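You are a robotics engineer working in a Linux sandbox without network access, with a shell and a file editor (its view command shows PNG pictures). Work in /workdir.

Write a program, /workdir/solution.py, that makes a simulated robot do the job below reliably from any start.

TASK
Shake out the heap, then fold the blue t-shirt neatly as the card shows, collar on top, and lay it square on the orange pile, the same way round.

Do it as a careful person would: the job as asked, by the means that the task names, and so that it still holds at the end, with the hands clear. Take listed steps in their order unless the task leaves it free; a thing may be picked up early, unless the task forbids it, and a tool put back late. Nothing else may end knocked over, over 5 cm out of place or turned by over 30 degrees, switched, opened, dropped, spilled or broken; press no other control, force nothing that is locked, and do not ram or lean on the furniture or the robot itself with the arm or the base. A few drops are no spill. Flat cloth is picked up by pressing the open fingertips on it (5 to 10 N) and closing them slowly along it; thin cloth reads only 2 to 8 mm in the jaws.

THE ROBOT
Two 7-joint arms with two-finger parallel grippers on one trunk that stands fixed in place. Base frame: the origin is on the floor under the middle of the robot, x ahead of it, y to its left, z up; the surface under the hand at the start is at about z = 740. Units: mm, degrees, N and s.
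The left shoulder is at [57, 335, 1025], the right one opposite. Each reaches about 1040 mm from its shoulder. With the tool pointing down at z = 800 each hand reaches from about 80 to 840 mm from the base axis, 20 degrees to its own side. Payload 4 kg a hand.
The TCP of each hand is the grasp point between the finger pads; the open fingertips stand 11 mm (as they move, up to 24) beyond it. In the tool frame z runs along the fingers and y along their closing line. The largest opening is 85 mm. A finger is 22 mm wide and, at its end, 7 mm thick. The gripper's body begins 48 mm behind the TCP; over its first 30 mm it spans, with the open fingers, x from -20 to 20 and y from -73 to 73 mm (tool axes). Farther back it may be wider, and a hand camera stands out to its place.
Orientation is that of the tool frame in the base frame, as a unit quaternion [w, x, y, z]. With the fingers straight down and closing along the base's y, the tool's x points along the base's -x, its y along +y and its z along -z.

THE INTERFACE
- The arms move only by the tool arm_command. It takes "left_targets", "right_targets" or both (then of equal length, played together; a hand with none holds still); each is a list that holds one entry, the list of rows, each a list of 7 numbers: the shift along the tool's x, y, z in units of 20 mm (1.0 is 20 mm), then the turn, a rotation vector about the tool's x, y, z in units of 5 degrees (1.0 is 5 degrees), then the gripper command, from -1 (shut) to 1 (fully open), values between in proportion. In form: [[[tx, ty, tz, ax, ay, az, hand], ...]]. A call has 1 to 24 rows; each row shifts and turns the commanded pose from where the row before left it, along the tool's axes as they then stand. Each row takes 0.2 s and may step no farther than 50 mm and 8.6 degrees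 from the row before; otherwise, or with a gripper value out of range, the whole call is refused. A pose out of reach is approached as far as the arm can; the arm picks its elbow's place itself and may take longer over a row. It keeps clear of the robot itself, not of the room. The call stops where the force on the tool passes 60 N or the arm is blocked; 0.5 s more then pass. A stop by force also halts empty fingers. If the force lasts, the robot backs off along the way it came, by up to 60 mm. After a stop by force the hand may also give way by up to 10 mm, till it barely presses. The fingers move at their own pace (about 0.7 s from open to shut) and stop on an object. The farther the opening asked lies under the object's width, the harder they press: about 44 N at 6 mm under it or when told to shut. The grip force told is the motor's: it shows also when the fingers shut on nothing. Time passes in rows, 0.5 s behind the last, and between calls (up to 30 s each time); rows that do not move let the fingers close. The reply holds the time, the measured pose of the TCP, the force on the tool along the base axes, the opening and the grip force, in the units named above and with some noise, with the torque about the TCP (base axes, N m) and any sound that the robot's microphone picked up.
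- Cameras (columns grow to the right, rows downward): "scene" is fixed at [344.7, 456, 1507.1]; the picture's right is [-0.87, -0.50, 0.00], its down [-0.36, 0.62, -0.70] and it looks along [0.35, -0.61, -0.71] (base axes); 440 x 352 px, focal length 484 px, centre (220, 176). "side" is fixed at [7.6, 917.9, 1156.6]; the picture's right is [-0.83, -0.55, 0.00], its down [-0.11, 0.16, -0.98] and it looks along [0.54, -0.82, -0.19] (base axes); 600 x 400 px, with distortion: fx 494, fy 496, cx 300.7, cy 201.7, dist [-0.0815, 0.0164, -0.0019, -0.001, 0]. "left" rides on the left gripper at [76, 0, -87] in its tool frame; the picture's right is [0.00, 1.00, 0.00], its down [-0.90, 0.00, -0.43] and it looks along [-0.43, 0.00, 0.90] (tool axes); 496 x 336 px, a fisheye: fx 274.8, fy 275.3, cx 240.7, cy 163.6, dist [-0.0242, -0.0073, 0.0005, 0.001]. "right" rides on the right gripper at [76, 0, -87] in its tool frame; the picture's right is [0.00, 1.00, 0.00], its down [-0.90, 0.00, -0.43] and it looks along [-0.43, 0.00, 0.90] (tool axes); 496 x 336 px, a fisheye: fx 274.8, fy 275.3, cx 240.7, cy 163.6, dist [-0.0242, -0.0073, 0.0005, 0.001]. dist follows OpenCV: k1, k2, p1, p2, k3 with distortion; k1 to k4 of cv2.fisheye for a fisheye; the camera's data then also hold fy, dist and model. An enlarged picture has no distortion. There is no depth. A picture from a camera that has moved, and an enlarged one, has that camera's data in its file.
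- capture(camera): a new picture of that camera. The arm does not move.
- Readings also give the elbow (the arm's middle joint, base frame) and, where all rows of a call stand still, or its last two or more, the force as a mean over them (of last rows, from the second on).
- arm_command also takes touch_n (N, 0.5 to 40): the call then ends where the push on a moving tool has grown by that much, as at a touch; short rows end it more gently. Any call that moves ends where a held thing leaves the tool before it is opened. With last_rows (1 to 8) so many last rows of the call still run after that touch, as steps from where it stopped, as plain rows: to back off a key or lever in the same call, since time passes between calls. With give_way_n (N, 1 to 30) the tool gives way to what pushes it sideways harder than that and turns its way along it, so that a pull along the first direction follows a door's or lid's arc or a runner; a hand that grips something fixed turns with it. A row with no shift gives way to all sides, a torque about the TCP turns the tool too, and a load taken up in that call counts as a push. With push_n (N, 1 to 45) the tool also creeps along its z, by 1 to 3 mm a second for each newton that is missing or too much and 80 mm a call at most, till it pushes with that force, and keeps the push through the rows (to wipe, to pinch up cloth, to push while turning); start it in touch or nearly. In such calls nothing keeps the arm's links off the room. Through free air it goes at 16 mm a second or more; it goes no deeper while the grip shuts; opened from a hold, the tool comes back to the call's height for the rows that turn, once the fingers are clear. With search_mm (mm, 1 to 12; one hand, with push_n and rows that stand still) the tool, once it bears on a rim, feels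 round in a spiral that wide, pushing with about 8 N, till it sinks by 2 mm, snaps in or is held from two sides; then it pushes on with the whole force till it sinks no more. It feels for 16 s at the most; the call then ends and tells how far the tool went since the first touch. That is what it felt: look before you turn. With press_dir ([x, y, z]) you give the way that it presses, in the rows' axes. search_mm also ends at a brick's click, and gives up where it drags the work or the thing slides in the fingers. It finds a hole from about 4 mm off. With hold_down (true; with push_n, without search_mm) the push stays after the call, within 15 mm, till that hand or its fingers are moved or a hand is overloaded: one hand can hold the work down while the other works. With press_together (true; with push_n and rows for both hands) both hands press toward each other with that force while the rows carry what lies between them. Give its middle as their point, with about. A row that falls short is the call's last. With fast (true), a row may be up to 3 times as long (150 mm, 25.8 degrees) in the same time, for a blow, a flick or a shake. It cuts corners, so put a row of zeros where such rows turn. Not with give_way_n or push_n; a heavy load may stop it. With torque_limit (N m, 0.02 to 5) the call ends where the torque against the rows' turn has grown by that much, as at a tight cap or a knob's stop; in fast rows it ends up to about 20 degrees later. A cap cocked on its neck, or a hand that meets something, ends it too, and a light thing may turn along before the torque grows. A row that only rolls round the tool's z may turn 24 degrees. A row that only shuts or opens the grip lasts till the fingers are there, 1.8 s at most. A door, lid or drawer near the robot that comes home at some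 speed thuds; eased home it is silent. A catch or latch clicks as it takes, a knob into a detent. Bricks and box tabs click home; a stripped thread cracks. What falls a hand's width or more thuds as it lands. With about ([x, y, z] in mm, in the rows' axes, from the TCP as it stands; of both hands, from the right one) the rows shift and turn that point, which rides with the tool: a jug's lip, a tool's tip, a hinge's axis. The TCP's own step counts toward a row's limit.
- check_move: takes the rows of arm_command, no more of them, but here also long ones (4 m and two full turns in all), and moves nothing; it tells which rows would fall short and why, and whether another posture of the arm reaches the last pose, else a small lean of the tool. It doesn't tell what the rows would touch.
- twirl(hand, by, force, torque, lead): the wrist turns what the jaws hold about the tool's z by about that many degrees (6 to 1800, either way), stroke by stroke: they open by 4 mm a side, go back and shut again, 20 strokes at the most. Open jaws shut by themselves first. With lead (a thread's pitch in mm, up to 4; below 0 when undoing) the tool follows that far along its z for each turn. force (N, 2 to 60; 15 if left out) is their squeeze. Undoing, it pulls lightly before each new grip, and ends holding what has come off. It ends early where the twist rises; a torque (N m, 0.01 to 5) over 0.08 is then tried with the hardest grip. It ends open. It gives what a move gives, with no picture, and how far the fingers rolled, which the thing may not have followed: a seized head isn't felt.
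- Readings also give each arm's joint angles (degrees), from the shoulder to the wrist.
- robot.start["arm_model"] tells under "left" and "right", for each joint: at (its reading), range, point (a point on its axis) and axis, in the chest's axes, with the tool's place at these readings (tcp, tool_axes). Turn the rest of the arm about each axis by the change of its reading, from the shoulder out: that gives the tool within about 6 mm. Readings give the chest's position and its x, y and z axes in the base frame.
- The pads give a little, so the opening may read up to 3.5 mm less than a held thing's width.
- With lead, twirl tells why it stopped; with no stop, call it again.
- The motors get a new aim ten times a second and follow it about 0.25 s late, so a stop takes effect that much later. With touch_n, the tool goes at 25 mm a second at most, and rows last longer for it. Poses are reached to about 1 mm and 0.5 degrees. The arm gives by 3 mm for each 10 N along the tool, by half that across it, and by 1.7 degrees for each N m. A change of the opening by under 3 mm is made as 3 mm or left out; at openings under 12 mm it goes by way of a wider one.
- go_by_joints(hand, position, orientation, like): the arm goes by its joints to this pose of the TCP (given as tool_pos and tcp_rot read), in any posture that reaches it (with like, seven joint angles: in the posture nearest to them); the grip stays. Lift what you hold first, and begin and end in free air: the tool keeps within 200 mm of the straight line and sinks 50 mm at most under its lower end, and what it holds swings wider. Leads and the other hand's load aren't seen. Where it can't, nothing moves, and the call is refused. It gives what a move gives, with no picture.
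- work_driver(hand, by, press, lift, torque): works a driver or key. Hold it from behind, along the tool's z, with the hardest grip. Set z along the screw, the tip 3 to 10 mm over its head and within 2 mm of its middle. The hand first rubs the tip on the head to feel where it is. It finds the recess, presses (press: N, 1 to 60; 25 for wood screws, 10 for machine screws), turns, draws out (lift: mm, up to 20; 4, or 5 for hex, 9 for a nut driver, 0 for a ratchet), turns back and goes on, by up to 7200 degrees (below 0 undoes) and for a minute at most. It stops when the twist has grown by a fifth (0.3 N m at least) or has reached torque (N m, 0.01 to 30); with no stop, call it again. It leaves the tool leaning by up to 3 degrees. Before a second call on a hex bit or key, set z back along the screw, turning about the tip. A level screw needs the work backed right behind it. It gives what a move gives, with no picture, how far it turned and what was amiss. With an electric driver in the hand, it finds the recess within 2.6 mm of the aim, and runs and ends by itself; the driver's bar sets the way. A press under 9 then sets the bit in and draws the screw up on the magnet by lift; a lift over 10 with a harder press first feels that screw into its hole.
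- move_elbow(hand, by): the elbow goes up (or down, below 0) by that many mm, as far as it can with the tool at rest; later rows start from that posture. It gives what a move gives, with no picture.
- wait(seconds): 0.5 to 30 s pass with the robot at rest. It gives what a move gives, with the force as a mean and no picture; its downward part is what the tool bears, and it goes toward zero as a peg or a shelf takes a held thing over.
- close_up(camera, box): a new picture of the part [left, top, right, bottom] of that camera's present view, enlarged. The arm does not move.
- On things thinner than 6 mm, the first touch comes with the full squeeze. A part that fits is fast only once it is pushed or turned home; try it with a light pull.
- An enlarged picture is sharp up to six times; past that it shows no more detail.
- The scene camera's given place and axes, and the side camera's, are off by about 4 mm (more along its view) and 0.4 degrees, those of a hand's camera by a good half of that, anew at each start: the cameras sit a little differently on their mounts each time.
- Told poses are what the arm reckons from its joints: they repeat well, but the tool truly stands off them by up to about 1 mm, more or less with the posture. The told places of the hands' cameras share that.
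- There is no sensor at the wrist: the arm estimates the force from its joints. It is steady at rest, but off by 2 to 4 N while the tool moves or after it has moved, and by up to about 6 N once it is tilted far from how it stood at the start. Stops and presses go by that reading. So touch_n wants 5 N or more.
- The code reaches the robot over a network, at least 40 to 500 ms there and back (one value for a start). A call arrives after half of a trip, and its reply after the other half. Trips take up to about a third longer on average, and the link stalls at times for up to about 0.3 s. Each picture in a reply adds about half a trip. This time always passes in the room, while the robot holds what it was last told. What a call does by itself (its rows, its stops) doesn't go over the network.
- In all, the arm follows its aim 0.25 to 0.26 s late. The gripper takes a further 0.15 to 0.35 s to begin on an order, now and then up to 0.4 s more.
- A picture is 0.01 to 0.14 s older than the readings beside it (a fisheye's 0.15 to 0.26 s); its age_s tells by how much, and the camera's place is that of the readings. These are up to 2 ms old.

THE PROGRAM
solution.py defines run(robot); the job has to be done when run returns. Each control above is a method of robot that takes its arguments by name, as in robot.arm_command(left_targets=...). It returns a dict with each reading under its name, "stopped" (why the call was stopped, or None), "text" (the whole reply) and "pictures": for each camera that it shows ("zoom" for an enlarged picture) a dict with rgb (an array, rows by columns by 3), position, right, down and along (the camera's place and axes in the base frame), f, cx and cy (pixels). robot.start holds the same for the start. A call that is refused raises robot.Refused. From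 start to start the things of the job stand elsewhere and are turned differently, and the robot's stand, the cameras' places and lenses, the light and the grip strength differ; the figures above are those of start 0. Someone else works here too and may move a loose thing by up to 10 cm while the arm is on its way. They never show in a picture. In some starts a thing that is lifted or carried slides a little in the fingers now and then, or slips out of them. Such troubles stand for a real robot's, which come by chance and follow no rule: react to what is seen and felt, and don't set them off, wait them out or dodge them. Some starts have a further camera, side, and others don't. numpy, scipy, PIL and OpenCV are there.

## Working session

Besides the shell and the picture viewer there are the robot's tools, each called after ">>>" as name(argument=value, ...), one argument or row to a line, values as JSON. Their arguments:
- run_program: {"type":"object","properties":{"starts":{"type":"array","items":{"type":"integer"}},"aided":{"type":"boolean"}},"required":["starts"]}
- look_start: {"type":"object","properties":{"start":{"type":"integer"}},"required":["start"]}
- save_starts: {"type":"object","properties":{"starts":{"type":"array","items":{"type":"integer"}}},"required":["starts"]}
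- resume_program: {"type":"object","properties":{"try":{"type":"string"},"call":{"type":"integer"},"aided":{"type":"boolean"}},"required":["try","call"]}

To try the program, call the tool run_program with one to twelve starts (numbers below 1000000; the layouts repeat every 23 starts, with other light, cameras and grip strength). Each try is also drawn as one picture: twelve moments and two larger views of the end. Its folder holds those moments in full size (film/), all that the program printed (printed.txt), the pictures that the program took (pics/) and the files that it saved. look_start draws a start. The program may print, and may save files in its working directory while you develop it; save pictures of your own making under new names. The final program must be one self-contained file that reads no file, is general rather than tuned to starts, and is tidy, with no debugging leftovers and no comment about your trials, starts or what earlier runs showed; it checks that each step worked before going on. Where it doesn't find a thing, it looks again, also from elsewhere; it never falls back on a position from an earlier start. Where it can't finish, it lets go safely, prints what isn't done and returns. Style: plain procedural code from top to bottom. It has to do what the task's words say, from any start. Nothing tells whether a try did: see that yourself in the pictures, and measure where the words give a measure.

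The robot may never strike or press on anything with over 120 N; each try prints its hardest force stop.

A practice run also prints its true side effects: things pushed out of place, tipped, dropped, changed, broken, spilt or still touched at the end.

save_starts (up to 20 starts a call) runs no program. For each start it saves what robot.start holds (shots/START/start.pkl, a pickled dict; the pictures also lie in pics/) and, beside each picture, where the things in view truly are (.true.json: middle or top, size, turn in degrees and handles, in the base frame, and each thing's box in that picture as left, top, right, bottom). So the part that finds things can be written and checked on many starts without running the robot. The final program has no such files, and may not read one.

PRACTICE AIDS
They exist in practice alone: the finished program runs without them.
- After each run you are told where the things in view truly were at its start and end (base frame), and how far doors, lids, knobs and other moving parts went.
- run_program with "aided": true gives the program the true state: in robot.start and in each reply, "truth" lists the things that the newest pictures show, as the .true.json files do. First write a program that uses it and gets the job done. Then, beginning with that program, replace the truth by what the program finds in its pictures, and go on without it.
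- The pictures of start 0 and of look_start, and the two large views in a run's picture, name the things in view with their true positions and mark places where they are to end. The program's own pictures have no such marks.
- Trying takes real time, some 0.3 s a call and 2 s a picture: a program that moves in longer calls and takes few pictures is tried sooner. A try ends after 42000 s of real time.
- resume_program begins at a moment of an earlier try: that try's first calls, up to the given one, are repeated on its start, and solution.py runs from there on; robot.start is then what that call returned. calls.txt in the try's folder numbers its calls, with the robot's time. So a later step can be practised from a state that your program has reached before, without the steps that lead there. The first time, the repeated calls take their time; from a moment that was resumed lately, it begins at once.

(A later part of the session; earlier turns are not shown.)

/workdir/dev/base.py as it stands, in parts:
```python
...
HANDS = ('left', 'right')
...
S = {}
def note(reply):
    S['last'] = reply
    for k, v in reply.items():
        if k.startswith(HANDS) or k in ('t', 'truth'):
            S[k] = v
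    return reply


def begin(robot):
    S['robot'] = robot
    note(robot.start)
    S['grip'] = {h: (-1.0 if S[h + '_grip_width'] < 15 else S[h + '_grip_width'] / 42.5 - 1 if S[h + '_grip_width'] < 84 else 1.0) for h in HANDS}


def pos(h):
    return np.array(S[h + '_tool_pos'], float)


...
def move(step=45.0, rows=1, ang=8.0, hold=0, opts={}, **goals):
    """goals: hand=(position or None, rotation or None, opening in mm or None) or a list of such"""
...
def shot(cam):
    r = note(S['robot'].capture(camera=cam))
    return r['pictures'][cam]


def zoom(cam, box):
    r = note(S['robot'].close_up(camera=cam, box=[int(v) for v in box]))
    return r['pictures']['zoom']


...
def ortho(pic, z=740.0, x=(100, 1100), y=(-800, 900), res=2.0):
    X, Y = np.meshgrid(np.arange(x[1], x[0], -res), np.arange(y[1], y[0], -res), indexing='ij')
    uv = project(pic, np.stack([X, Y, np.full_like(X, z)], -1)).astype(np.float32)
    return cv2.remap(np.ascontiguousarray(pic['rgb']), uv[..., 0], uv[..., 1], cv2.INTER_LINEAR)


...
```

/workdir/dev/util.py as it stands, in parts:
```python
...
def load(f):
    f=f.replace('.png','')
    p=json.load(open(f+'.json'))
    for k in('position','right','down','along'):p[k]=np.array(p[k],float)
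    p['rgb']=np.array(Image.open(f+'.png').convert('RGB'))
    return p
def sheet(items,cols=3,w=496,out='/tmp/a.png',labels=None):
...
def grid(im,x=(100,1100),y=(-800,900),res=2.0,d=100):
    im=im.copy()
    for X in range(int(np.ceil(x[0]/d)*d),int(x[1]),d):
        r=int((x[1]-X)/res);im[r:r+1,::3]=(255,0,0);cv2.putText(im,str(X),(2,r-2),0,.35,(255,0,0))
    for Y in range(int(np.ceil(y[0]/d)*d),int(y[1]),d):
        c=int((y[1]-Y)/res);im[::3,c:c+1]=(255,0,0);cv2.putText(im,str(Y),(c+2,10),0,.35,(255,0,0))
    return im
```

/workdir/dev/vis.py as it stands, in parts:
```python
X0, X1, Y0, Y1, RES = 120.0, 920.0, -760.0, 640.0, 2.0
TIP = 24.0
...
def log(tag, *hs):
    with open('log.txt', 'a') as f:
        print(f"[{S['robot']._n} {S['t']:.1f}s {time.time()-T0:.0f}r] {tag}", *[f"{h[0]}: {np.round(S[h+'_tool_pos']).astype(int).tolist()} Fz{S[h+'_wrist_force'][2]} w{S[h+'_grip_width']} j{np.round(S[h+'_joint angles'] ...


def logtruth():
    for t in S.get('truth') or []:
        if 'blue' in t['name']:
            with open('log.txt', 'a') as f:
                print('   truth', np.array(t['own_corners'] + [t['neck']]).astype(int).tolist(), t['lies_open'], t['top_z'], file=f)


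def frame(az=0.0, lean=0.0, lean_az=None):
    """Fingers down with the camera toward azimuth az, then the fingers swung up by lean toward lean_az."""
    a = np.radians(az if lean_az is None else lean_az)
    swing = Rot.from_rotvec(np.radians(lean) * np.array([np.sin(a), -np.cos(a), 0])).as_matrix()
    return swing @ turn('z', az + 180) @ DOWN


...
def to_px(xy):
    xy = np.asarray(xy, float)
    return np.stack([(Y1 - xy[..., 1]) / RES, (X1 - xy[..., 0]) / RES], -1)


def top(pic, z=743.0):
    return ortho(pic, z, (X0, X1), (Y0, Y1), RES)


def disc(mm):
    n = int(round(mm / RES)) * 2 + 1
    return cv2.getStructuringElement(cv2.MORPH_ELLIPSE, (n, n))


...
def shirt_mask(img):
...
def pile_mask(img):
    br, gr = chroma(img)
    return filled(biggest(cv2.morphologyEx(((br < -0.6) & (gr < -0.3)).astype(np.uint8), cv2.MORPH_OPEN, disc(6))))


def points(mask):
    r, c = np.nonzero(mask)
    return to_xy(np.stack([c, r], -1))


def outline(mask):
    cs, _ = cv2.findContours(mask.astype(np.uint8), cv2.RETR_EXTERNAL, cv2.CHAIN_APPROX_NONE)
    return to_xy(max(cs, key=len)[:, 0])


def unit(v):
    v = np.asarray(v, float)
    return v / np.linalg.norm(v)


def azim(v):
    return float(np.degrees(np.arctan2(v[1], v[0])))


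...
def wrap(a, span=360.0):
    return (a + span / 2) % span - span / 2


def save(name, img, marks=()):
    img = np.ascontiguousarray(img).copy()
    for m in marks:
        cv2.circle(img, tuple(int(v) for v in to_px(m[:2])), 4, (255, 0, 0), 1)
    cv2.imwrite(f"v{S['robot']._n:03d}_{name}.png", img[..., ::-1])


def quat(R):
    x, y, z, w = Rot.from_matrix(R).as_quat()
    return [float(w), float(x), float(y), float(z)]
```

View /tmp/a.png

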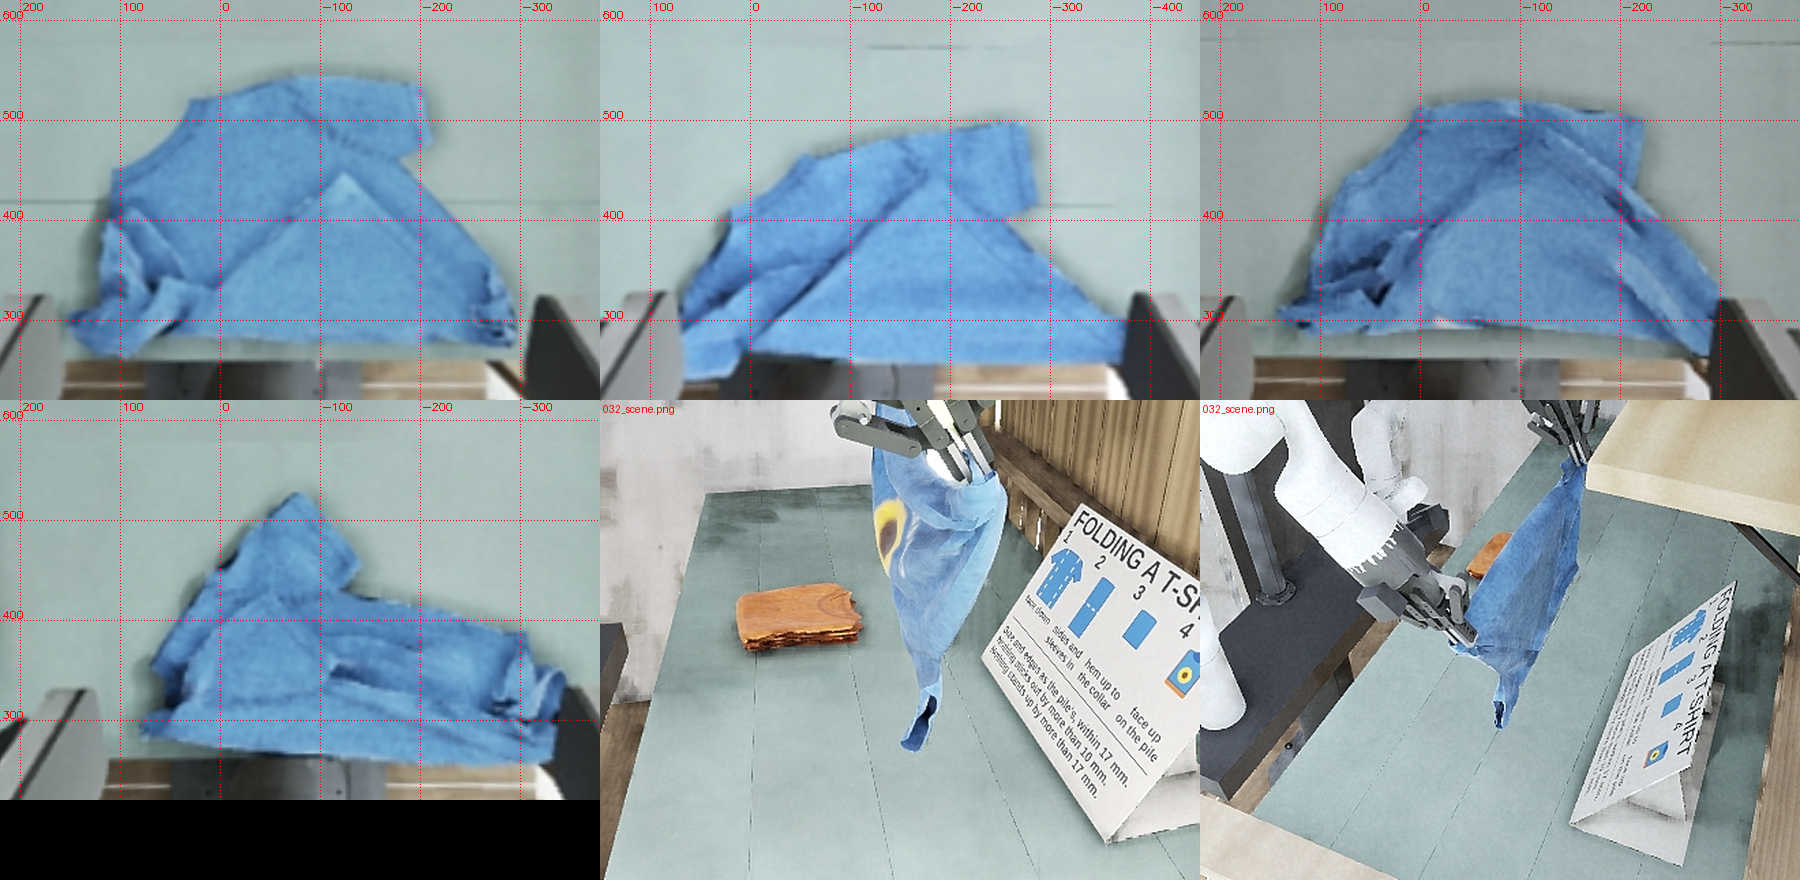

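```bash
cd /workdir/dev; cat > e4.py <<'E'


SIDE = {'left': 1.0, 'right': -1.0}


def park(h):
    return (np.array([400, S['yc'] + 400 * SIDE[h], 1230]), frame(0, 25), 85)


def lookpose():
    return (np.array([400, S['yc'], 1290]), frame(0, 22), 85)


def tip_of(mask, p, inset=18):
    P = points(mask)
    d = unit(p - P[np.linalg.norm(P - p, axis=1) < 50].mean(0))
    return p - d * inset, d


def pinch(goals, w=45):
    """goals: hand -> (xy, camera azimuth)"""
    z = 740 + TIP - 1.5
    move(**{h: [([*p, z + 100], frame(a), w), ([*p, z + 12],), ([*p, z],), ([*p, z],)] + [([*p, z + 0.2 * k], None, v) for k, v in enumerate((0.75 * w, 0.5 * w, 0.25 * w, 0, 0, 0), 1)] for h, (p, a) in goals.items()}); log('shut', *goals)


def cam_az(h, closing_az):
    return -25 * SIDE[h] + wrap(closing_az + 90 + 25 * SIDE[h], 180)


def look(h, name):
    pic = shot(h); logtruth()
    img = top(pic)
    m, y = shirt_mask(img)
    S['img'] = img
    return m


def hang_and_lay():
    yc = S['yc']
    p = pos('right')
    move(right=[(p + [0, 0, 130],), ([600, yc + 290, 1320], frame(45, 60))]); log('hang', 'right'); logtruth()
    move(right=([430, yc - 310, 790], frame(45, 0)), step=48); log('laid', 'right')


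def two_lay(L, Lmax, sign=-1):
    yc = S['yc']
    pl, pr = pos('left'), pos('right')
    x0, x1 = (720, 290) if sign < 0 else (290, 720)
    move(left=[(pl + [0, 0, 130],), ([x0, yc + L / 2, 1220], frame(-90, 35, -20))],
         right=[(pr + [0, 0, 130],), ([x0, yc - L / 2, 1220], frame(90, 35, 20))]); log('hang2', *HANDS)
    move(left=([x0, yc + Lmax / 2, 1220],), right=([x0, yc - Lmax / 2, 1220],), step=20, opts=dict(touch_n=6)); log(f"stretched {S['left_wrist_force']} {S['right_wrist_force']}", *HANDS); logtruth()
    L = pos('left')[1] - pos('right')[1] - 14
    shot('scene')
    move(left=([x1, yc + L / 2, 780], frame(-90, 0)), right=([x1, yc - L / 2, 780], frame(90, 0))); log('laid2', *HANDS)
    move(left=[(None, None, 45)] + [(pos('left') + [0, 0, 1],), (pos('left') + [0, 0, 2],), (pos('left') + [0, 0, 100],), park('left')], right=[(None, None, 45)] + [(pos('right') + [0, 0, 1],), (pos('right') + [0, 0, 2],), (pos('right') + [0, 0, 100],), lookpose()]); log('away', *HANDS)


def tr():
    return [t for t in S['truth'] if 'blue' in t['name']][0]


def run(robot):
    begin(robot)
    pile = points(pile_mask(top(robot.start['pictures']['left'], 775)))
    S['yc'] = yc = pile[:, 1].mean() - 455
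    for h, like in (('left', [-20, 5, -30, 80, 5, 80, -10]), ('right', [10, 5, -20, 70, 5, 90, -20])):
        p, R, _ = park(h) if h == 'left' else lookpose()
        note(robot.go_by_joints(hand=h, position=p.tolist(), orientation=quat(R), like=like)); log('home', h)
    m = look('right', 'heap')
    O = outline(m); c = points(m).mean(0)
    rest = cv2.morphologyEx(m.astype(np.uint8), cv2.MORPH_OPEN, disc(30))
    dist = cv2.distanceTransform(1 - rest, cv2.DIST_L2, 5)
    px = to_px(O).round().astype(int)
    p = O[np.argmax(dist[px[:, 1], px[:, 0]] * RES + 0.3 * np.linalg.norm(O - c, axis=1))]
    g, d = tip_of(m, p, 12); save('heap', S['img'], [g])
    pinch({'right': (g, cam_az('right', azim(d) + 90))})
    hang_and_lay()
    move(right=[(None, None, 50)] + [(pos('right') + [0, 0, k],) for k in (1, 2, 100)] + [lookpose()]); log('away', 'right')
    m = look('right', 'a')
    O = outline(m); p = O[np.argmax(np.linalg.norm(O - [430, yc - 310], axis=1))]
    g, d = tip_of(m, p, 14); save('a', S['img'], [g])
    pinch({'right': (g, cam_az('right', azim(d) + 90))}, 36)
    hang_and_lay()
    move(left=([430, yc + 150, 1290], frame(0, 22), 85)); log('look', 'left')
    m = look('left', 'b')
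    O = outline(m); p = O[np.argmax(np.linalg.norm(O - [430, yc - 310], axis=1))]
    g, d = tip_of(m, p, 14); save('b', S['img'], [g])
    L = np.linalg.norm(g - pos('right')[:2])
    pinch({'left': (g, cam_az('left', azim(d) + 90))}, 36)
    two_lay(L - 15, 560)
    for name, idx, Lmax in (('c', (2, 3), 520), ('d', (0, 1), 300)):
        m = look('right', name)
        a, b = [np.array(tr()['own_corners'][i][:2]) for i in idx]
        if a[1] < b[1]:
            a, b = b, a
        save(name, S['img'], [a, b])
        t = np.clip(wrap(azim(a - b) - 90), -60, 60)
        if np.linalg.norm(a - b) < 200:
            return
        pinch({'left': (a, -90 + t), 'right': (b, 90 + t)}, 40)
        two_lay(np.linalg.norm(a - b) - 15, Lmax)
    m = look('right', 'e'); save('e', S['img'])
    zoom('right', [90, 20, 400, 290])
E
cat base.py vis.py e4.py > ../solution.py
```

```text
(no output)
```

>>> run_program(
  starts=[1,4,6,10,11,13,14,15,16,17,19,5],
  aided=true,
)

```text
start 1: the program ran to its end; ended at 150 s after 37 calls; force stops 0; side effects: none; picture: runs/006_start1/film.png
truly, at the start (base frame, mm): blue t-shirt middle [637.0, -36.0, 768.0], its own corners (two of the hem, then the upper outer ends) [[574.0, -19.0, 742.0], [604.0, -106.0, 742.0], [635.0, -132.0, 741.0], [591.0, 46.0, 741.0]], the middle of its top edge [737.0, -54.0, 742.0], 21% lying open; folded orange t-shirt middle [449.0, 394.0, 771.0], turned -89.0 degrees; folded orange t-shirt middle [459.0, 398.0, 750.0], turned -91.0 degrees
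truly, at the end (base frame, mm): blue t-shirt middle [394.0, -96.0, 751.0], its own corners (two of the hem, then the upper outer ends) [[268.0, -211.0, 776.0], [295.0, 75.0, 757.0], [606.0, 35.0, 741.0], [284.0, -241.0, 776.0]], the middle of its top edge [502.0, -207.0, 743.0], 63% lying open
stopped: stopped in row 5 (right hand): the force on the tool changed by as much as was asked; the commanded pose now lies on the row's line, as far along as the tool got

start 4: the program ran to its end; ended at 118 s after 28 calls; force stops 0; side effects: none; picture: runs/006_start4/film.png
truly, at the start (base frame, mm): blue t-shirt middle [633.0, -65.0, 768.0], its own corners (two of the hem, then the upper outer ends) [[573.0, -39.0, 742.0], [589.0, -129.0, 742.0], [616.0, -160.0, 741.0], [600.0, 22.0, 741.0]], the middle of its top edge [729.0, -99.0, 742.0], 20% lying open; folded orange t-shirt middle [453.0, 392.0, 771.0], turned -83.0 degrees; folded orange t-shirt middle [464.0, 401.0, 750.0], turned -86.0 degrees
truly, at the end (base frame, mm): blue t-shirt middle [528.0, -303.0, 754.0], its own corners (two of the hem, then the upper outer ends) [[614.0, -239.0, 764.0], [673.0, -292.0, 742.0], [723.0, -260.0, 746.0], [285.0, -314.0, 763.0]], the middle of its top edge [503.0, -198.0, 742.0], 43% lying open
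stopped: stopped in row 4 (left hand): the force on the tool changed by as much as was asked; the commanded pose now lies on the row's line, as far along as the tool got

start 6: the program ran to its end; ended at 110 s after 28 calls; force stops 0; side effects: none; picture: runs/006_start6/film.png
truly, at the start (base frame, mm): blue t-shirt middle [588.0, -43.0, 768.0], its own corners (two of the hem, then the upper outer ends) [[527.0, -18.0, 742.0], [545.0, -108.0, 742.0], [573.0, -139.0, 741.0], [553.0, 43.0, 741.0]], the middle of its top edge [684.0, -75.0, 742.0], 20% lying open; folded orange t-shirt middle [449.0, 394.0, 771.0], turned -89.0 degrees; folded orange t-shirt middle [459.0, 398.0, 750.0], turned -91.0 degrees
truly, at the end (base frame, mm): blue t-shirt middle [538.0, -298.0, 753.0], its own corners (two of the hem, then the upper outer ends) [[597.0, -440.0, 752.0], [616.0, -276.0, 742.0], [745.0, -326.0, 747.0], [284.0, -313.0, 759.0]], the middle of its top edge [521.0, -263.0, 754.0], 40% lying open
stopped: stopped in row 4 (right hand): the force on the tool changed by as much as was asked; the commanded pose now lies on the row's line, as far along as the tool got

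start 10: the program ran to its end; ended at 160 s after 37 calls; force stops 0; side effects: none; picture: runs/006_start10/film.png
truly, at the start (base frame, mm): blue t-shirt middle [625.0, -125.0, 768.0], its own corners (two of the hem, then the upper outer ends) [[560.0, -126.0, 742.0], [613.0, -201.0, 742.0], [650.0, -218.0, 741.0], [559.0, -59.0, 741.0]], the middle of its top edge [727.0, -115.0, 742.0], 21% lying open; folded orange t-shirt middle [435.0, 340.0, 771.0], turned -89.0 degrees; folded orange t-shirt middle [445.0, 344.0, 750.0], turned -92.0 degrees
truly, at the end (base frame, mm): blue t-shirt middle [493.0, -96.0, 747.0], its own corners (two of the hem, then the upper outer ends) [[293.0, -249.0, 756.0], [272.0, 22.0, 755.0], [539.0, 83.0, 743.0], [603.0, -302.0, 747.0]], the middle of its top edge [695.0, -71.0, 742.0], 82% lying open
stopped: stopped in row 4 (right hand): the force on the tool changed by as much as was asked; the commanded pose now lies on the row's line, as far along as the tool got

start 11: the program ran to its end; ended at 112 s after 28 calls; force stops 0; side effects: none; picture: runs/006_start11/film.png
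truly, at the start (base frame, mm): blue t-shirt middle [617.0, -69.0, 768.0], its own corners (two of the hem, then the upper outer ends) [[559.0, -38.0, 742.0], [569.0, -130.0, 742.0], [594.0, -162.0, 741.0], [591.0, 21.0, 741.0]], the middle of its top edge [711.0, -109.0, 742.0], 20% lying open; folded orange t-shirt middle [494.0, 394.0, 771.0], turned -85.0 degrees; folded orange t-shirt middle [506.0, 401.0, 750.0], turned -88.0 degrees
truly, at the end (base frame, mm): blue t-shirt middle [562.0, 195.0, 754.0], its own corners (two of the hem, then the upper outer ends) [[569.0, 236.0, 741.0], [639.0, 160.0, 780.0], [299.0, 198.0, 750.0], [752.0, 139.0, 745.0]], the middle of its top edge [543.0, 262.0, 754.0], 37% lying open
stopped: stopped in row 4 (left hand): the force on the tool changed by as much as was asked; the commanded pose now lies on the row's line, as far along as the tool got

start 13: the program crashed; ended at 96 s after 20 calls; force stops 0; side effects: fair tee on the floor; picture: runs/006_start13/film.png
truly, at the start (base frame, mm): blue t-shirt middle [663.0, -152.0, 768.0], its own corners (two of the hem, then the upper outer ends) [[601.0, -131.0, 742.0], [626.0, -220.0, 742.0], [655.0, -248.0, 741.0], [623.0, -68.0, 741.0]], the middle of its top edge [762.0, -178.0, 742.0], 20% lying open; folded orange t-shirt middle [453.0, 295.0, 771.0], turned -90.0 degrees; folded orange t-shirt middle [463.0, 298.0, 750.0], turned -92.0 degrees
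truly, at the end (base frame, mm): blue t-shirt middle [271.0, -106.0, 23.0], its own corners (two of the hem, then the upper outer ends) [[278.0, 24.0, 2.0], [461.0, -49.0, 2.0], [310.0, -232.0, 11.0], [233.0, -30.0, 69.0]], the middle of its top edge [196.0, -216.0, 9.0], 34% lying open
stopped: stopped in row 3 (right hand): the force on the tool changed by as much as was asked; the commanded pose now lies on the row's line, as far along as the tool got
Traceback (most recent call last):
  File "solution.py", line 372, in run
    m = look('right', name)
  File "solution.py", line 313, in look
    m, y = shirt_mask(img)
           ~~~~~~~~~~^^^^^
  File "solution.py", line 235, in shirt_mask
    m = filled(lab == np.bincount(lab[core & (lab > 0)]).argmax())
                      ~~~~~~~~~~~~~~~~~~~~~~~~~~~~~~~~~~~~~~~~~^^
ValueError: attempt to get argmax of an empty sequence

start 14: the program ran to its end; ended at 132 s after 37 calls; force stops 0; side effects: none; picture: runs/006_start14/film.png
truly, at the start (base frame, mm): blue t-shirt middle [577.0, -137.0, 768.0], its own corners (two of the hem, then the upper outer ends) [[514.0, -121.0, 742.0], [544.0, -207.0, 742.0], [576.0, -234.0, 741.0], [531.0, -56.0, 741.0]], the middle of its top edge [677.0, -155.0, 742.0], 21% lying open; folded orange t-shirt middle [442.0, 295.0, 771.0], turned -95.0 degrees; folded orange t-shirt middle [452.0, 293.0, 750.0], turned -98.0 degrees
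truly, at the end (base frame, mm): blue t-shirt middle [381.0, -257.0, 749.0], its own corners (two of the hem, then the upper outer ends) [[256.0, -306.0, 742.0], [255.0, -16.0, 751.0], [392.0, -295.0, 755.0], [573.0, -279.0, 741.0]], the middle of its top edge [385.0, -405.0, 742.0], 47% lying open
stopped: stopped in row 4 (left hand): the force on the tool changed by as much as was asked; the commanded pose now lies on the row's line, as far along as the tool got

start 15: the program ran to its end; ended at 138 s after 36 calls; force stops 0; side effects: none; picture: runs/006_start15/film.png
truly, at the start (base frame, mm): blue t-shirt middle [632.0, -79.0, 768.0], its own corners (two of the hem, then the upper outer ends) [[576.0, -44.0, 742.0], [579.0, -136.0, 742.0], [601.0, -171.0, 741.0], [612.0, 12.0, 741.0]], the middle of its top edge [722.0, -126.0, 742.0], 20% lying open; folded orange t-shirt middle [408.0, 394.0, 771.0], turned -90.0 degrees; folded orange t-shirt middle [418.0, 397.0, 750.0], turned -93.0 degrees
truly, at the end (base frame, mm): blue t-shirt middle [500.0, -49.0, 746.0], its own corners (two of the hem, then the upper outer ends) [[296.0, -206.0, 759.0], [281.0, 83.0, 745.0], [575.0, 171.0, 747.0], [618.0, -232.0, 755.0]], the middle of its top edge [702.0, -36.0, 742.0], 87% lying open
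stopped: stopped in row 4 (left hand): the force on the tool changed by as much as was asked; the commanded pose now lies on the row's line, as far along as the tool got

start 16: the program ran to its end; ended at 139 s after 36 calls; force stops 0; side effects: none; picture: runs/006_start16/film.png
truly, at the start (base frame, mm): blue t-shirt middle [602.0, -101.0, 768.0], its own corners (two of the hem, then the upper outer ends) [[536.0, -95.0, 742.0], [581.0, -175.0, 742.0], [616.0, -196.0, 741.0], [543.0, -28.0, 741.0]], the middle of its top edge [703.0, -102.0, 742.0], 20% lying open; folded orange t-shirt middle [417.0, 342.0, 771.0], turned -88.0 degrees; folded orange t-shirt middle [428.0, 348.0, 750.0], turned -90.0 degrees
truly, at the end (base frame, mm): blue t-shirt middle [483.0, -101.0, 746.0], its own corners (two of the hem, then the upper outer ends) [[267.0, -244.0, 760.0], [301.0, 28.0, 746.0], [609.0, 75.0, 755.0], [592.0, -296.0, 741.0]], the middle of its top edge [684.0, -96.0, 743.0], 88% lying open

start 17: the program ran to its end; ended at 109 s after 29 calls; force stops 0; side effects: none; picture: runs/006_start17/film.png
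truly, at the start (base frame, mm): blue t-shirt middle [586.0, -188.0, 768.0], its own corners (two of the hem, then the upper outer ends) [[527.0, -160.0, 742.0], [541.0, -251.0, 742.0], [566.0, -283.0, 741.0], [556.0, -100.0, 741.0]], the middle of its top edge [681.0, -224.0, 742.0], 20% lying open; folded orange t-shirt middle [482.0, 194.0, 771.0], turned -94.0 degrees; folded orange t-shirt middle [492.0, 194.0, 750.0], turned -96.0 degrees
truly, at the end (base frame, mm): blue t-shirt middle [469.0, -370.0, 755.0], its own corners (two of the hem, then the upper outer ends) [[295.0, -462.0, 749.0], [391.0, -369.0, 742.0], [579.0, -181.0, 742.0], [481.0, -381.0, 741.0]], the middle of its top edge [541.0, -250.0, 744.0], 35% lying open

start 19: the program ran to its end; ended at 144 s after 36 calls; force stops 0; side effects: none; picture: runs/006_start19/film.png
truly, at the start (base frame, mm): blue t-shirt middle [599.0, -127.0, 768.0], its own corners (two of the hem, then the upper outer ends) [[544.0, -91.0, 742.0], [545.0, -182.0, 742.0], [566.0, -218.0, 741.0], [582.0, -35.0, 741.0]], the middle of its top edge [688.0, -177.0, 742.0], 21% lying open; folded orange t-shirt middle [399.0, 344.0, 771.0], turned -89.0 degrees; folded orange t-shirt middle [409.0, 348.0, 750.0], turned -91.0 degrees; folding card middle [850.0, -44.0, 873.0], turned -95.0 degrees
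truly, at the end (base frame, mm): blue t-shirt middle [493.0, -88.0, 746.0], its own corners (two of the hem, then the upper outer ends) [[290.0, -243.0, 754.0], [269.0, 39.0, 754.0], [573.0, 91.0, 748.0], [623.0, -276.0, 741.0]], the middle of its top edge [695.0, -61.0, 742.0], 87% lying open
stopped: stopped in row 4 (right hand): the force on the tool changed by as much as was asked; the commanded pose now lies on the row's line, as far along as the tool got

start 5: the program ran to its end; ended at 134 s after 36 calls; force stops 0; side effects: none; picture: runs/006_start5/film.png
truly, at the start (base frame, mm): blue t-shirt middle [612.0, -11.0, 768.0], its own corners (two of the hem, then the upper outer ends) [[556.0, 23.0, 742.0], [560.0, -69.0, 742.0], [582.0, -103.0, 741.0], [591.0, 80.0, 741.0]], the middle of its top edge [702.0, -58.0, 742.0], 20% lying open; folded orange t-shirt middle [453.0, 393.0, 771.0], turned -103.0 degrees; folded orange t-shirt middle [463.0, 392.0, 750.0], turned -105.0 degrees
truly, at the end (base frame, mm): blue t-shirt middle [449.0, -68.0, 748.0], its own corners (two of the hem, then the upper outer ends) [[296.0, -207.0, 750.0], [295.0, 39.0, 752.0], [526.0, 139.0, 742.0], [558.0, -246.0, 742.0]], the middle of its top edge [648.0, -46.0, 742.0], 75% lying open
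stopped: stopped in row 5 (left hand): the force on the tool changed by as much as was asked; the commanded pose now lies on the row's line, as far along as the tool got
stopped: stopped in row 2 (right hand): the force on the tool changed by as much as was asked; the commanded pose now lies on the row's line, as far along as the tool got
stopped: stopped in row 2 (left hand): the force on the tool changed by as much as was asked; the commanded pose now lies on the row's line, as far along as the tool got
```

```bash
cd /workdir; cat >> dev/util.py <<'E'
def rundirs(run):
    return sorted(glob.glob(f'/workdir/runs/{int(run):03d}_*'),key=lambda d:int(d.split('start')[-1].split('_')[0]))
def views(run,keys,cols=None,w=240,starts=None,half=200):
    L=[];N=[]
    for d in rundirs(run):
        s=int(d.split('start')[-1].split('_')[0])
        if starts and s not in starts: continue
        yc=-110
        try: yc=[float(l.split('r: [')[1].split(',')[1]) for l in open(d+'/log.txt') if 'home r' in l][0]
        except Exception: pass
        for k in keys:
            f=sorted(glob.glob(f'{d}/v*_{k}.png'));c=int((640-yc)/2)
            L.append(np.array(Image.open(f[-1]))[60:370,c-half:c+half] if f else np.zeros((310,2*half,3),np.uint8));N.append(f'{s}{k}')
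    sheet(L,cols=cols or len(keys),w=w,labels=N)
E
python3 -c "
import sys;sys.path.insert(0,'dev')
from util import *
views(6,'bcde',8)"
```

```text
(no output)
```

View /tmp/a.png

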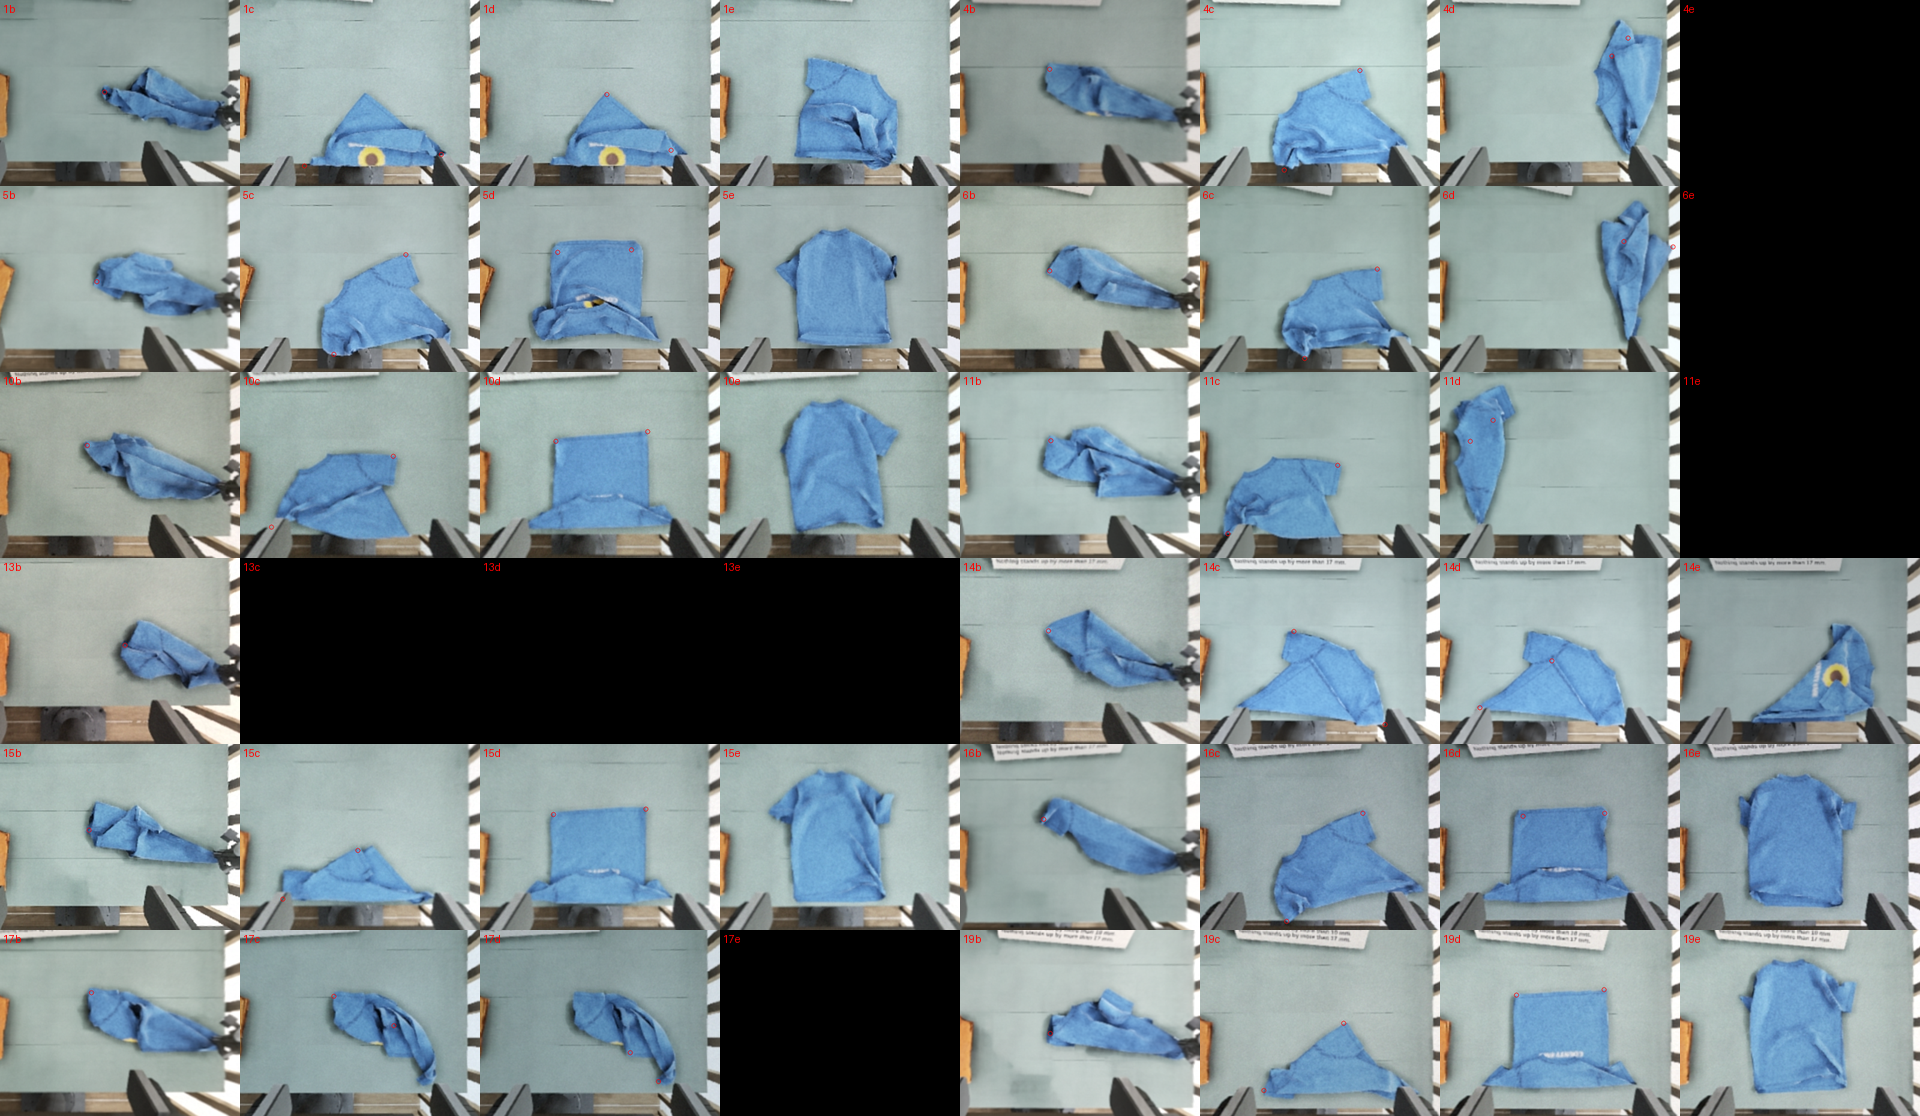

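```bash
cd /workdir; for s in 15 17 13 4 11; do echo "== $s"; grep -E "shut|stretched" runs/006_start$s/log.txt | sed -E 's/ j\[[^]]*\]//g' | cut -c1-150; done; grep -v truth runs/006_start15/log.txt | tail -7| cut -c1-200; python3 -c "
import sys;sys.path.insert(0,'dev')
from util import *
from base import *
L=[];N=[]
for s,yc in [(15,-50),(16,-100),(5,-60)]:
    f=sorted(glob.glob(f'runs/006_start{s}/pics/*zoom.png'))[-1]
    L.append(grid(ortho(load(f),743,(220,770),(yc-280,yc+280),1.0),(220,770),(yc-280,yc+280),1.0));N.append(s)
for s,yc in [(15,-50),(16,-100),(10,-100)]:
    f=sorted(glob.glob(f'runs/006_start{s}/pics/*right.png'))[-2]
    L.append(grid(ortho(load(f),743,(220,770),(yc-280,yc+280),1.0),(220,770),(yc-280,yc+280),1.0));N.append(s)
sheet(L,cols=3,w=560)"
```

```text
== 15
[5 25.5s 121r] shut r: [620, -176, 766] Fz7.7 w4.1 
[10 45.0s 348r] shut r: [583, 61, 766] Fz5.8 w3.1 
[15 60.8s 598r] shut l: [512, 41, 767] Fz7.8 w4.1 
[17 68.2s 713r] stretched [-0.5, -2.8, -1.5] [-0.8, 0.6, 1.8] l: [719, 198, 1219] Fz-1.5 w3.1 r: [719, -319, 1220] Fz1.8 w3.1 stopped in row 4 (left h
[23 90.7s 939r] shut l: [284, 196, 764] Fz4.1 w4.1 r: [448, -50, 767] Fz7.9 w2.7 
[25 101.7s 1047r] stretched [-0.5, -3.0, -0.6] [-0.8, 1.7, -0.8] l: [720, 198, 1220] Fz-0.6 w3.7 r: [720, -322, 1220] Fz-0.8 w2.7 
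[30 123.3s 1169r] shut l: [566, 95, 766] Fz6.4 w2.4 r: [586, -210, 766] Fz6.2 w3.1 
[32 127.7s 1208r] stretched [0.3, -2.0, -0.7] [-1.0, 0.8, -0.8] l: [719, 88, 1221] Fz-0.7 w2.0 r: [720, -212, 1220] Fz-0.8 w1.7 
== 17
[5 29.2s 182r] shut r: [689, -241, 766] Fz4.8 w4.3 
[10 50.7s 397r] shut r: [572, -244, 766] Fz7.6 w3.6 
[15 67.0s 616r] shut l: [582, -168, 881] Fz-1.1 w36.4 left hand out of reach, approached as far as the arm can: row 11 (row 11: joint 4 at its end (1 
[18 75.2s 715r] stretched [0.5, -0.1, 0.9] [0.8, 0.6, -0.2] l: [594, -143, 940] Fz0.9 w0.0 r: [479, -571, 892] Fz-0.2 w3.6 
[24 93.3s 821r] shut l: [577, -176, 870] Fz0.1 w0.0 r: [481, -382, 864] Fz1.7 w0.0 
[26 98.3s 826r] stretched [0.2, 3.7, -1.7] [-1.4, 0.0, -0.4] l: [583, -162, 914] Fz-1.7 w0.0 r: [504, -396, 936] Fz-0.4 w0.0 left hand out of reach, a
== 13
[5 31.8s 183r] shut r: [767, -192, 765] Fz4.9 w4.8 
[10 51.4s 415r] shut r: [462, -275, 765] Fz8.2 w5.7 
[15 76.2s 823r] shut l: [512, -178, 767] Fz4.5 w8.1 
[17 85.3s 987r] stretched [1.8, -3.7, -2.4] [0.3, 3.0, 2.9] l: [719, 14, 1218] Fz-2.4 w4.8 r: [721, -338, 1218] Fz2.9 w5.7 stopped in row 3 (right han
== 4
[5 29.9s 187r] shut r: [741, -111, 766] Fz2.9 w4.5 
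[10 50.9s 392r] shut r: [527, -28, 766] Fz6.8 w3.5 
[15 68.2s 630r] shut l: [571, 33, 766] Fz3.2 w3.1 
[17 77.0s 745r] stretched [0.4, -4.3, -1.0] [0.1, 2.8, 0.7] l: [719, 190, 1220] Fz-1.0 w3.1 r: [719, -321, 1220] Fz0.7 w3.5 stopped in row 4 (left han
[23 99.6s 945r] shut l: [235, 53, 764] Fz0.6 w0.0 r: [566, -200, 766] Fz5.0 w2.8 
[25 108.3s 1014r] stretched [0.2, -1.5, -1.9] [0.3, -1.5, -0.4] l: [720, 195, 1220] Fz-1.9 w0.0 r: [720, -326, 1220] Fz-0.4 w2.8 
== 11
[5 29.4s 183r] shut r: [720, -126, 766] Fz2.0 w3.7 
[10 49.6s 381r] shut r: [544, -35, 766] Fz8.5 w2.7 
[15 68.1s 602r] shut l: [572, 33, 765] Fz2.5 w3.7 
[17 76.7s 718r] stretched [0.4, -5.1, -1.9] [-1.7, 7.7, -1.5] l: [718, 191, 1221] Fz-1.9 w3.7 r: [719, -321, 1220] Fz-1.5 w2.7 stopped in row 4 (left 
[23 94.6s 831r] shut l: [264, 243, 787] Fz-2.8 w1.7 r: [492, -122, 775] Fz0.8 w0.0 
[25 101.2s 889r] stretched [0.1, -1.3, -2.3] [-1.4, 2.9, -0.9] l: [719, 196, 1220] Fz-2.3 w1.7 r: [720, -325, 1221] Fz-0.9 w0.0 
[27 106.2s 1092r] laid2 l: [291, 192, 780] Fz0.2 w3.7 j[-2, 37, -44, 138, 62, 28, -5] r: [290, -315, 781] Fz1.3 w2.7 j[-154, -30, -142, 145, -61, 20, 157] 
[28 111.6s 1104r] away l: [398, 339, 1230] Fz0.5 w85.3 j[-110, 21, -136, 88, 25, 83, -22] r: [401, -60, 1288] Fz1.3 w85.3 j[-94, -39, -58, 53, -51, 115, 0] 
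[30 123.3s 1169r] shut l: [566, 95, 766] Fz6.4 w2.4 j[-1, 64, -53, 81, 53, 62, 26] r: [586, -210, 766] Fz6.2 w3.1 j[-140, -62, -122, 85, -56, 64, 123] 
[31 126.9s 1201r] hang2 l: [720, 85, 1218] Fz0.9 w2.0 j[1, 42, -65, 39, 53, 80, 52] r: [720, -207, 1218] Fz-0.5 w1.7 j[-149, -37, -111, 48, -57, 84, 104] 
[32 127.7s 1208r] stretched [0.3, -2.0, -0.7] [-1.0, 0.8, -0.8] l: [719, 88, 1221] Fz-0.7 w2.0 j[1, 42, -65, 39, 52, 81, 52] r: [720, -212, 1220] Fz-0.8 w1.7 j[-150, -37, -112, 48, -57, 84, 105] 
[34 132.0s 1238r] laid2 l: [291, 84, 779] Fz1.0 w2.0 j[12, 44, -50, 125, 59, 39, -15] r: [290, -203, 781] Fz1.7 w1.7 j[-113, -40, -120, 139, -65, 38, 135] 
[35 137.1s 1250r] away l: [400, 339, 1230] Fz0.8 w84.7 j[-100, 24, -134, 88, 30, 86, -28] r: [402, -63, 1290] Fz0.0 w85.3 j[-92, -36, -62, 54, -46, 113, -2] 
```

View /tmp/a.png

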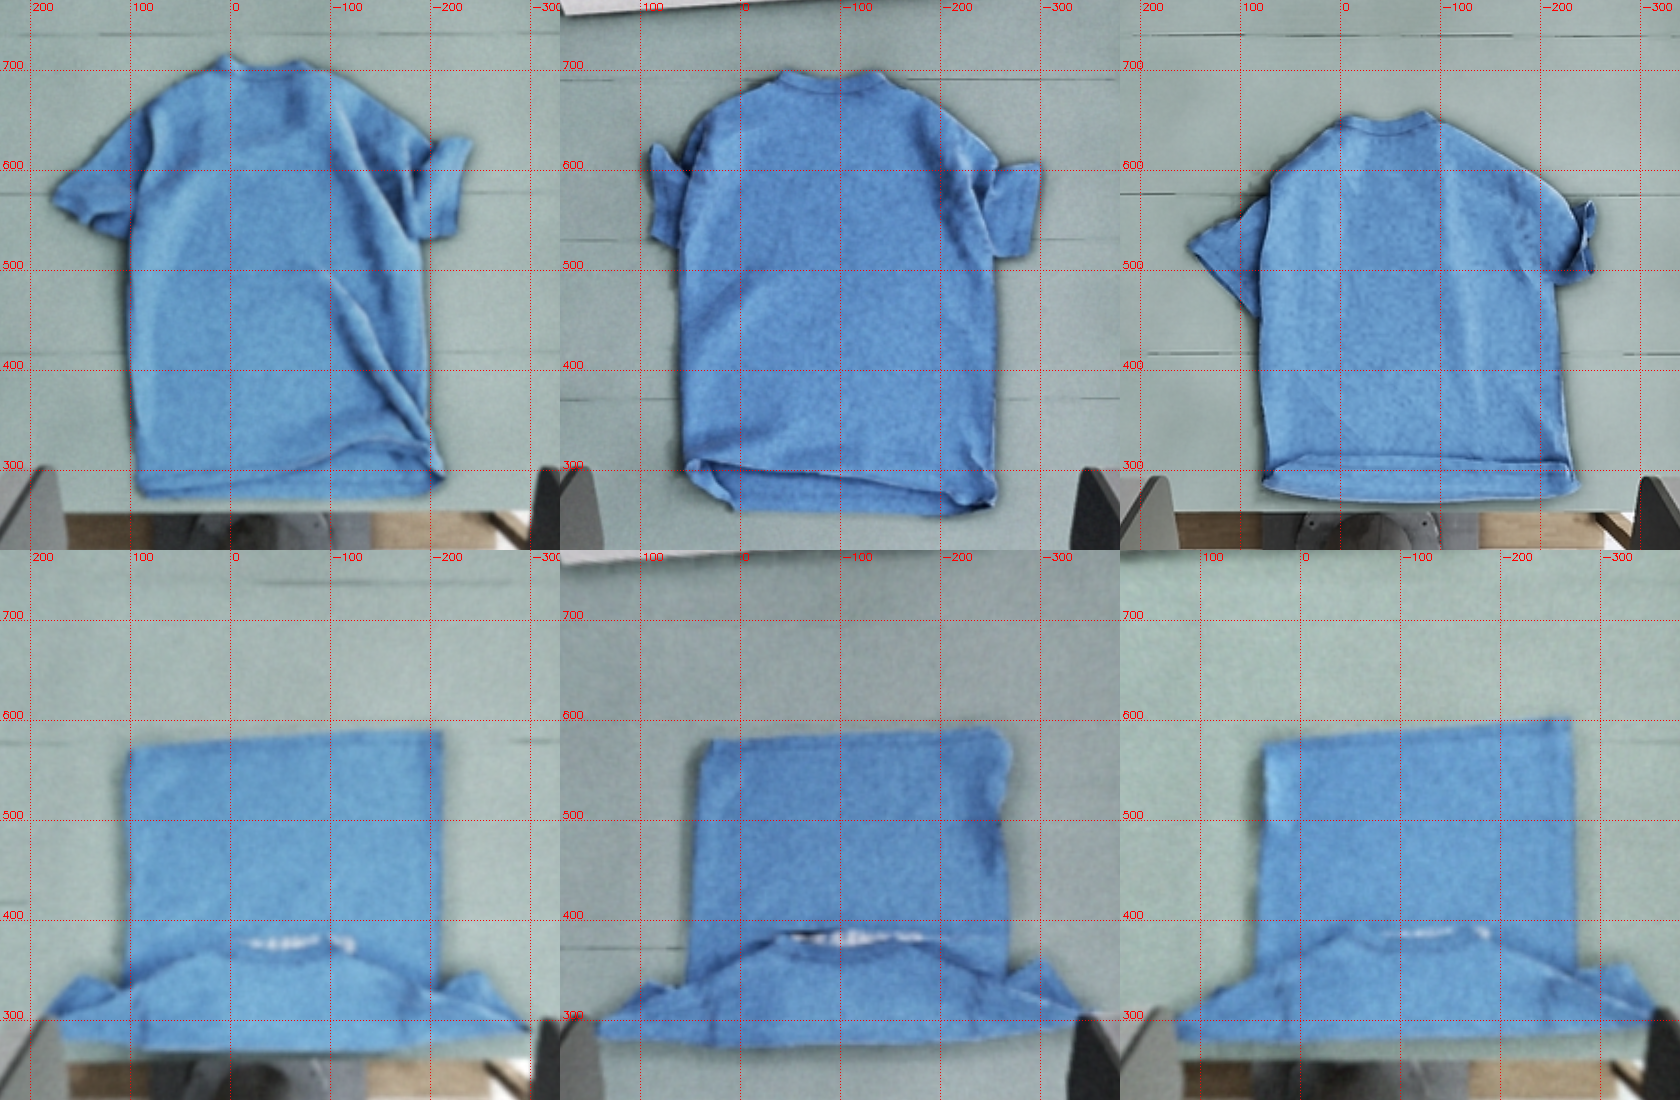

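```bash
cd /workdir; grep -v truth runs/006_start15/log.txt | sed -E 's/ Fz[^ ]* w[^ ]*//g; s/stretched.*\] l:/str l:/' | cut -c1-150 | head -17; grep -v truth runs/006_start16/log.txt | sed -E 's/ Fz[^ ]* w[^ ]*//g' | tail -6 | cut -c1-170; tail -12 runs/006_start16/calls.txt | tr '\n' ';'
```

```text
[2 7.1s 6r] home l: [400, 339, 1230] j[-25, -14, -14, 89, -8, 79, 10] 
[3 17.6s 13r] home r: [400, -61, 1290] j[35, 10, -22, 55, 22, 102, -48] 
[5 25.5s 121r] shut r: [620, -176, 766] j[4, 56, -22, 76, 23, 53, 76] 
[6 29.5s 197r] hang r: [602, 228, 1317] j[41, 30, -12, 45, 11, 46, -6] 
[7 33.8s 264r] laid r: [430, -370, 788] j[-10, 33, -5, 120, 6, 27, 46] 
[8 38.9s 301r] away r: [402, -60, 1290] j[30, 11, -28, 54, 24, 102, -49] 
[10 45.0s 348r] shut r: [583, 61, 766] j[24, 67, -34, 54, 33, 67, 26] 
[11 48.5s 388r] hang r: [599, 230, 1316] j[34, 32, -30, 45, 28, 47, -14] 
[12 52.7s 448r] laid r: [430, -371, 789] j[-23, 35, -23, 120, 27, 30, 25] 
[13 54.8s 487r] look l: [431, 89, 1290] j[9, 15, -53, 53, 31, 103, -49] 
[15 60.8s 598r] shut l: [512, 41, 767] j[6, 61, -52, 86, 53, 59, 11] 
[16 64.8s 661r] hang2 l: [720, 144, 1217] j[-8, 40, -67, 45, 49, 78, 54] r: [721, -266, 1220] j[-19, 32, -46, 49, 21, 72, 75] 
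[17 68.2s 713r] str l: [719, 198, 1219] j[-17, 39, -71, 48, 47, 77, 59] r: [719, -319, 1220] j[-26, 33, -48, 48, 18, 72, 81] stopped in row 4 (left ha
[19 72.0s 767r] laid2 l: [290, 192, 780] j[-3, 38, -47, 138, 64, 30, -7] r: [292, -315, 779] j[-9, 28, -16, 145, 47, 11, 37] 
[20 77.0s 793r] away l: [400, 337, 1230] j[-110, 20, -135, 88, 24, 84, -21] r: [399, -61, 1289] j[-86, -28, -80, 54, -28, 105, -12] 
[23 90.7s 939r] shut l: [284, 196, 764] j[10, 35, -28, 140, 63, 18, -38] r: [448, -50, 767] j[-123, -50, -141, 99, -41, 46, 125] 
[24 95.5s 989r] hang2 l: [718, 79, 1222] j[3, 41, -61, 39, 49, 80, 52] r: [718, -200, 1219] j[-152, -32, -126, 49, -46, 78, 101] 
[28 113.2s 995r] away l: [402, 287, 1230] j[-119, 15, -143, 87, 18, 82, -23] r: [398, -111, 1290] j[-95, -40, -48, 60, -53, 117, 12] 
[30 124.2s 1082r] shut l: [560, 11, 766] j[-136, -58, -151, 72, -29, 57, 77] r: [571, -259, 766] j[-144, -60, -123, 90, -56, 62, 129] 
[31 127.2s 1109r] hang2 l: [720, 16, 1214] j[-146, -40, -146, 29, -25, 79, 73] r: [718, -240, 1217] j[-152, -36, -112, 50, -57, 83, 108] 
[32 128.7s 1121r] stretched [-0.8, -0.7, -2.4] [0.6, 3.6, -0.1] l: [719, 37, 1222] j[-147, -38, -146, 32, -25, 79, 76] r: [720, -262, 1220] j[-155, -36, -113, 49, -58, 85
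[34 133.0s 1157r] laid2 l: [290, 31, 780] j[-111, -37, -152, 119, -32, 32, 72] r: [292, -253, 780] j[-125, -38, -123, 142, -68, 34, 150] 
[35 138.6s 1177r] away l: [402, 288, 1231] j[-109, 17, -139, 87, 23, 83, -27] r: [400, -114, 1290] j[-95, -39, -50, 60, -51, 116, 11] 
25 103.8 s capture;26 107.7 s arm_command;27 113.2 s arm_command;28 113.2 s capture;29 124.2 s arm_command;30 127.2 s arm_command;31 128.7 s arm_command;32 128.8 s capture;33 133.0 s arm_command;34 138.6 s arm_command;35 138.7 s capture;36 138.9 s close_up;
```

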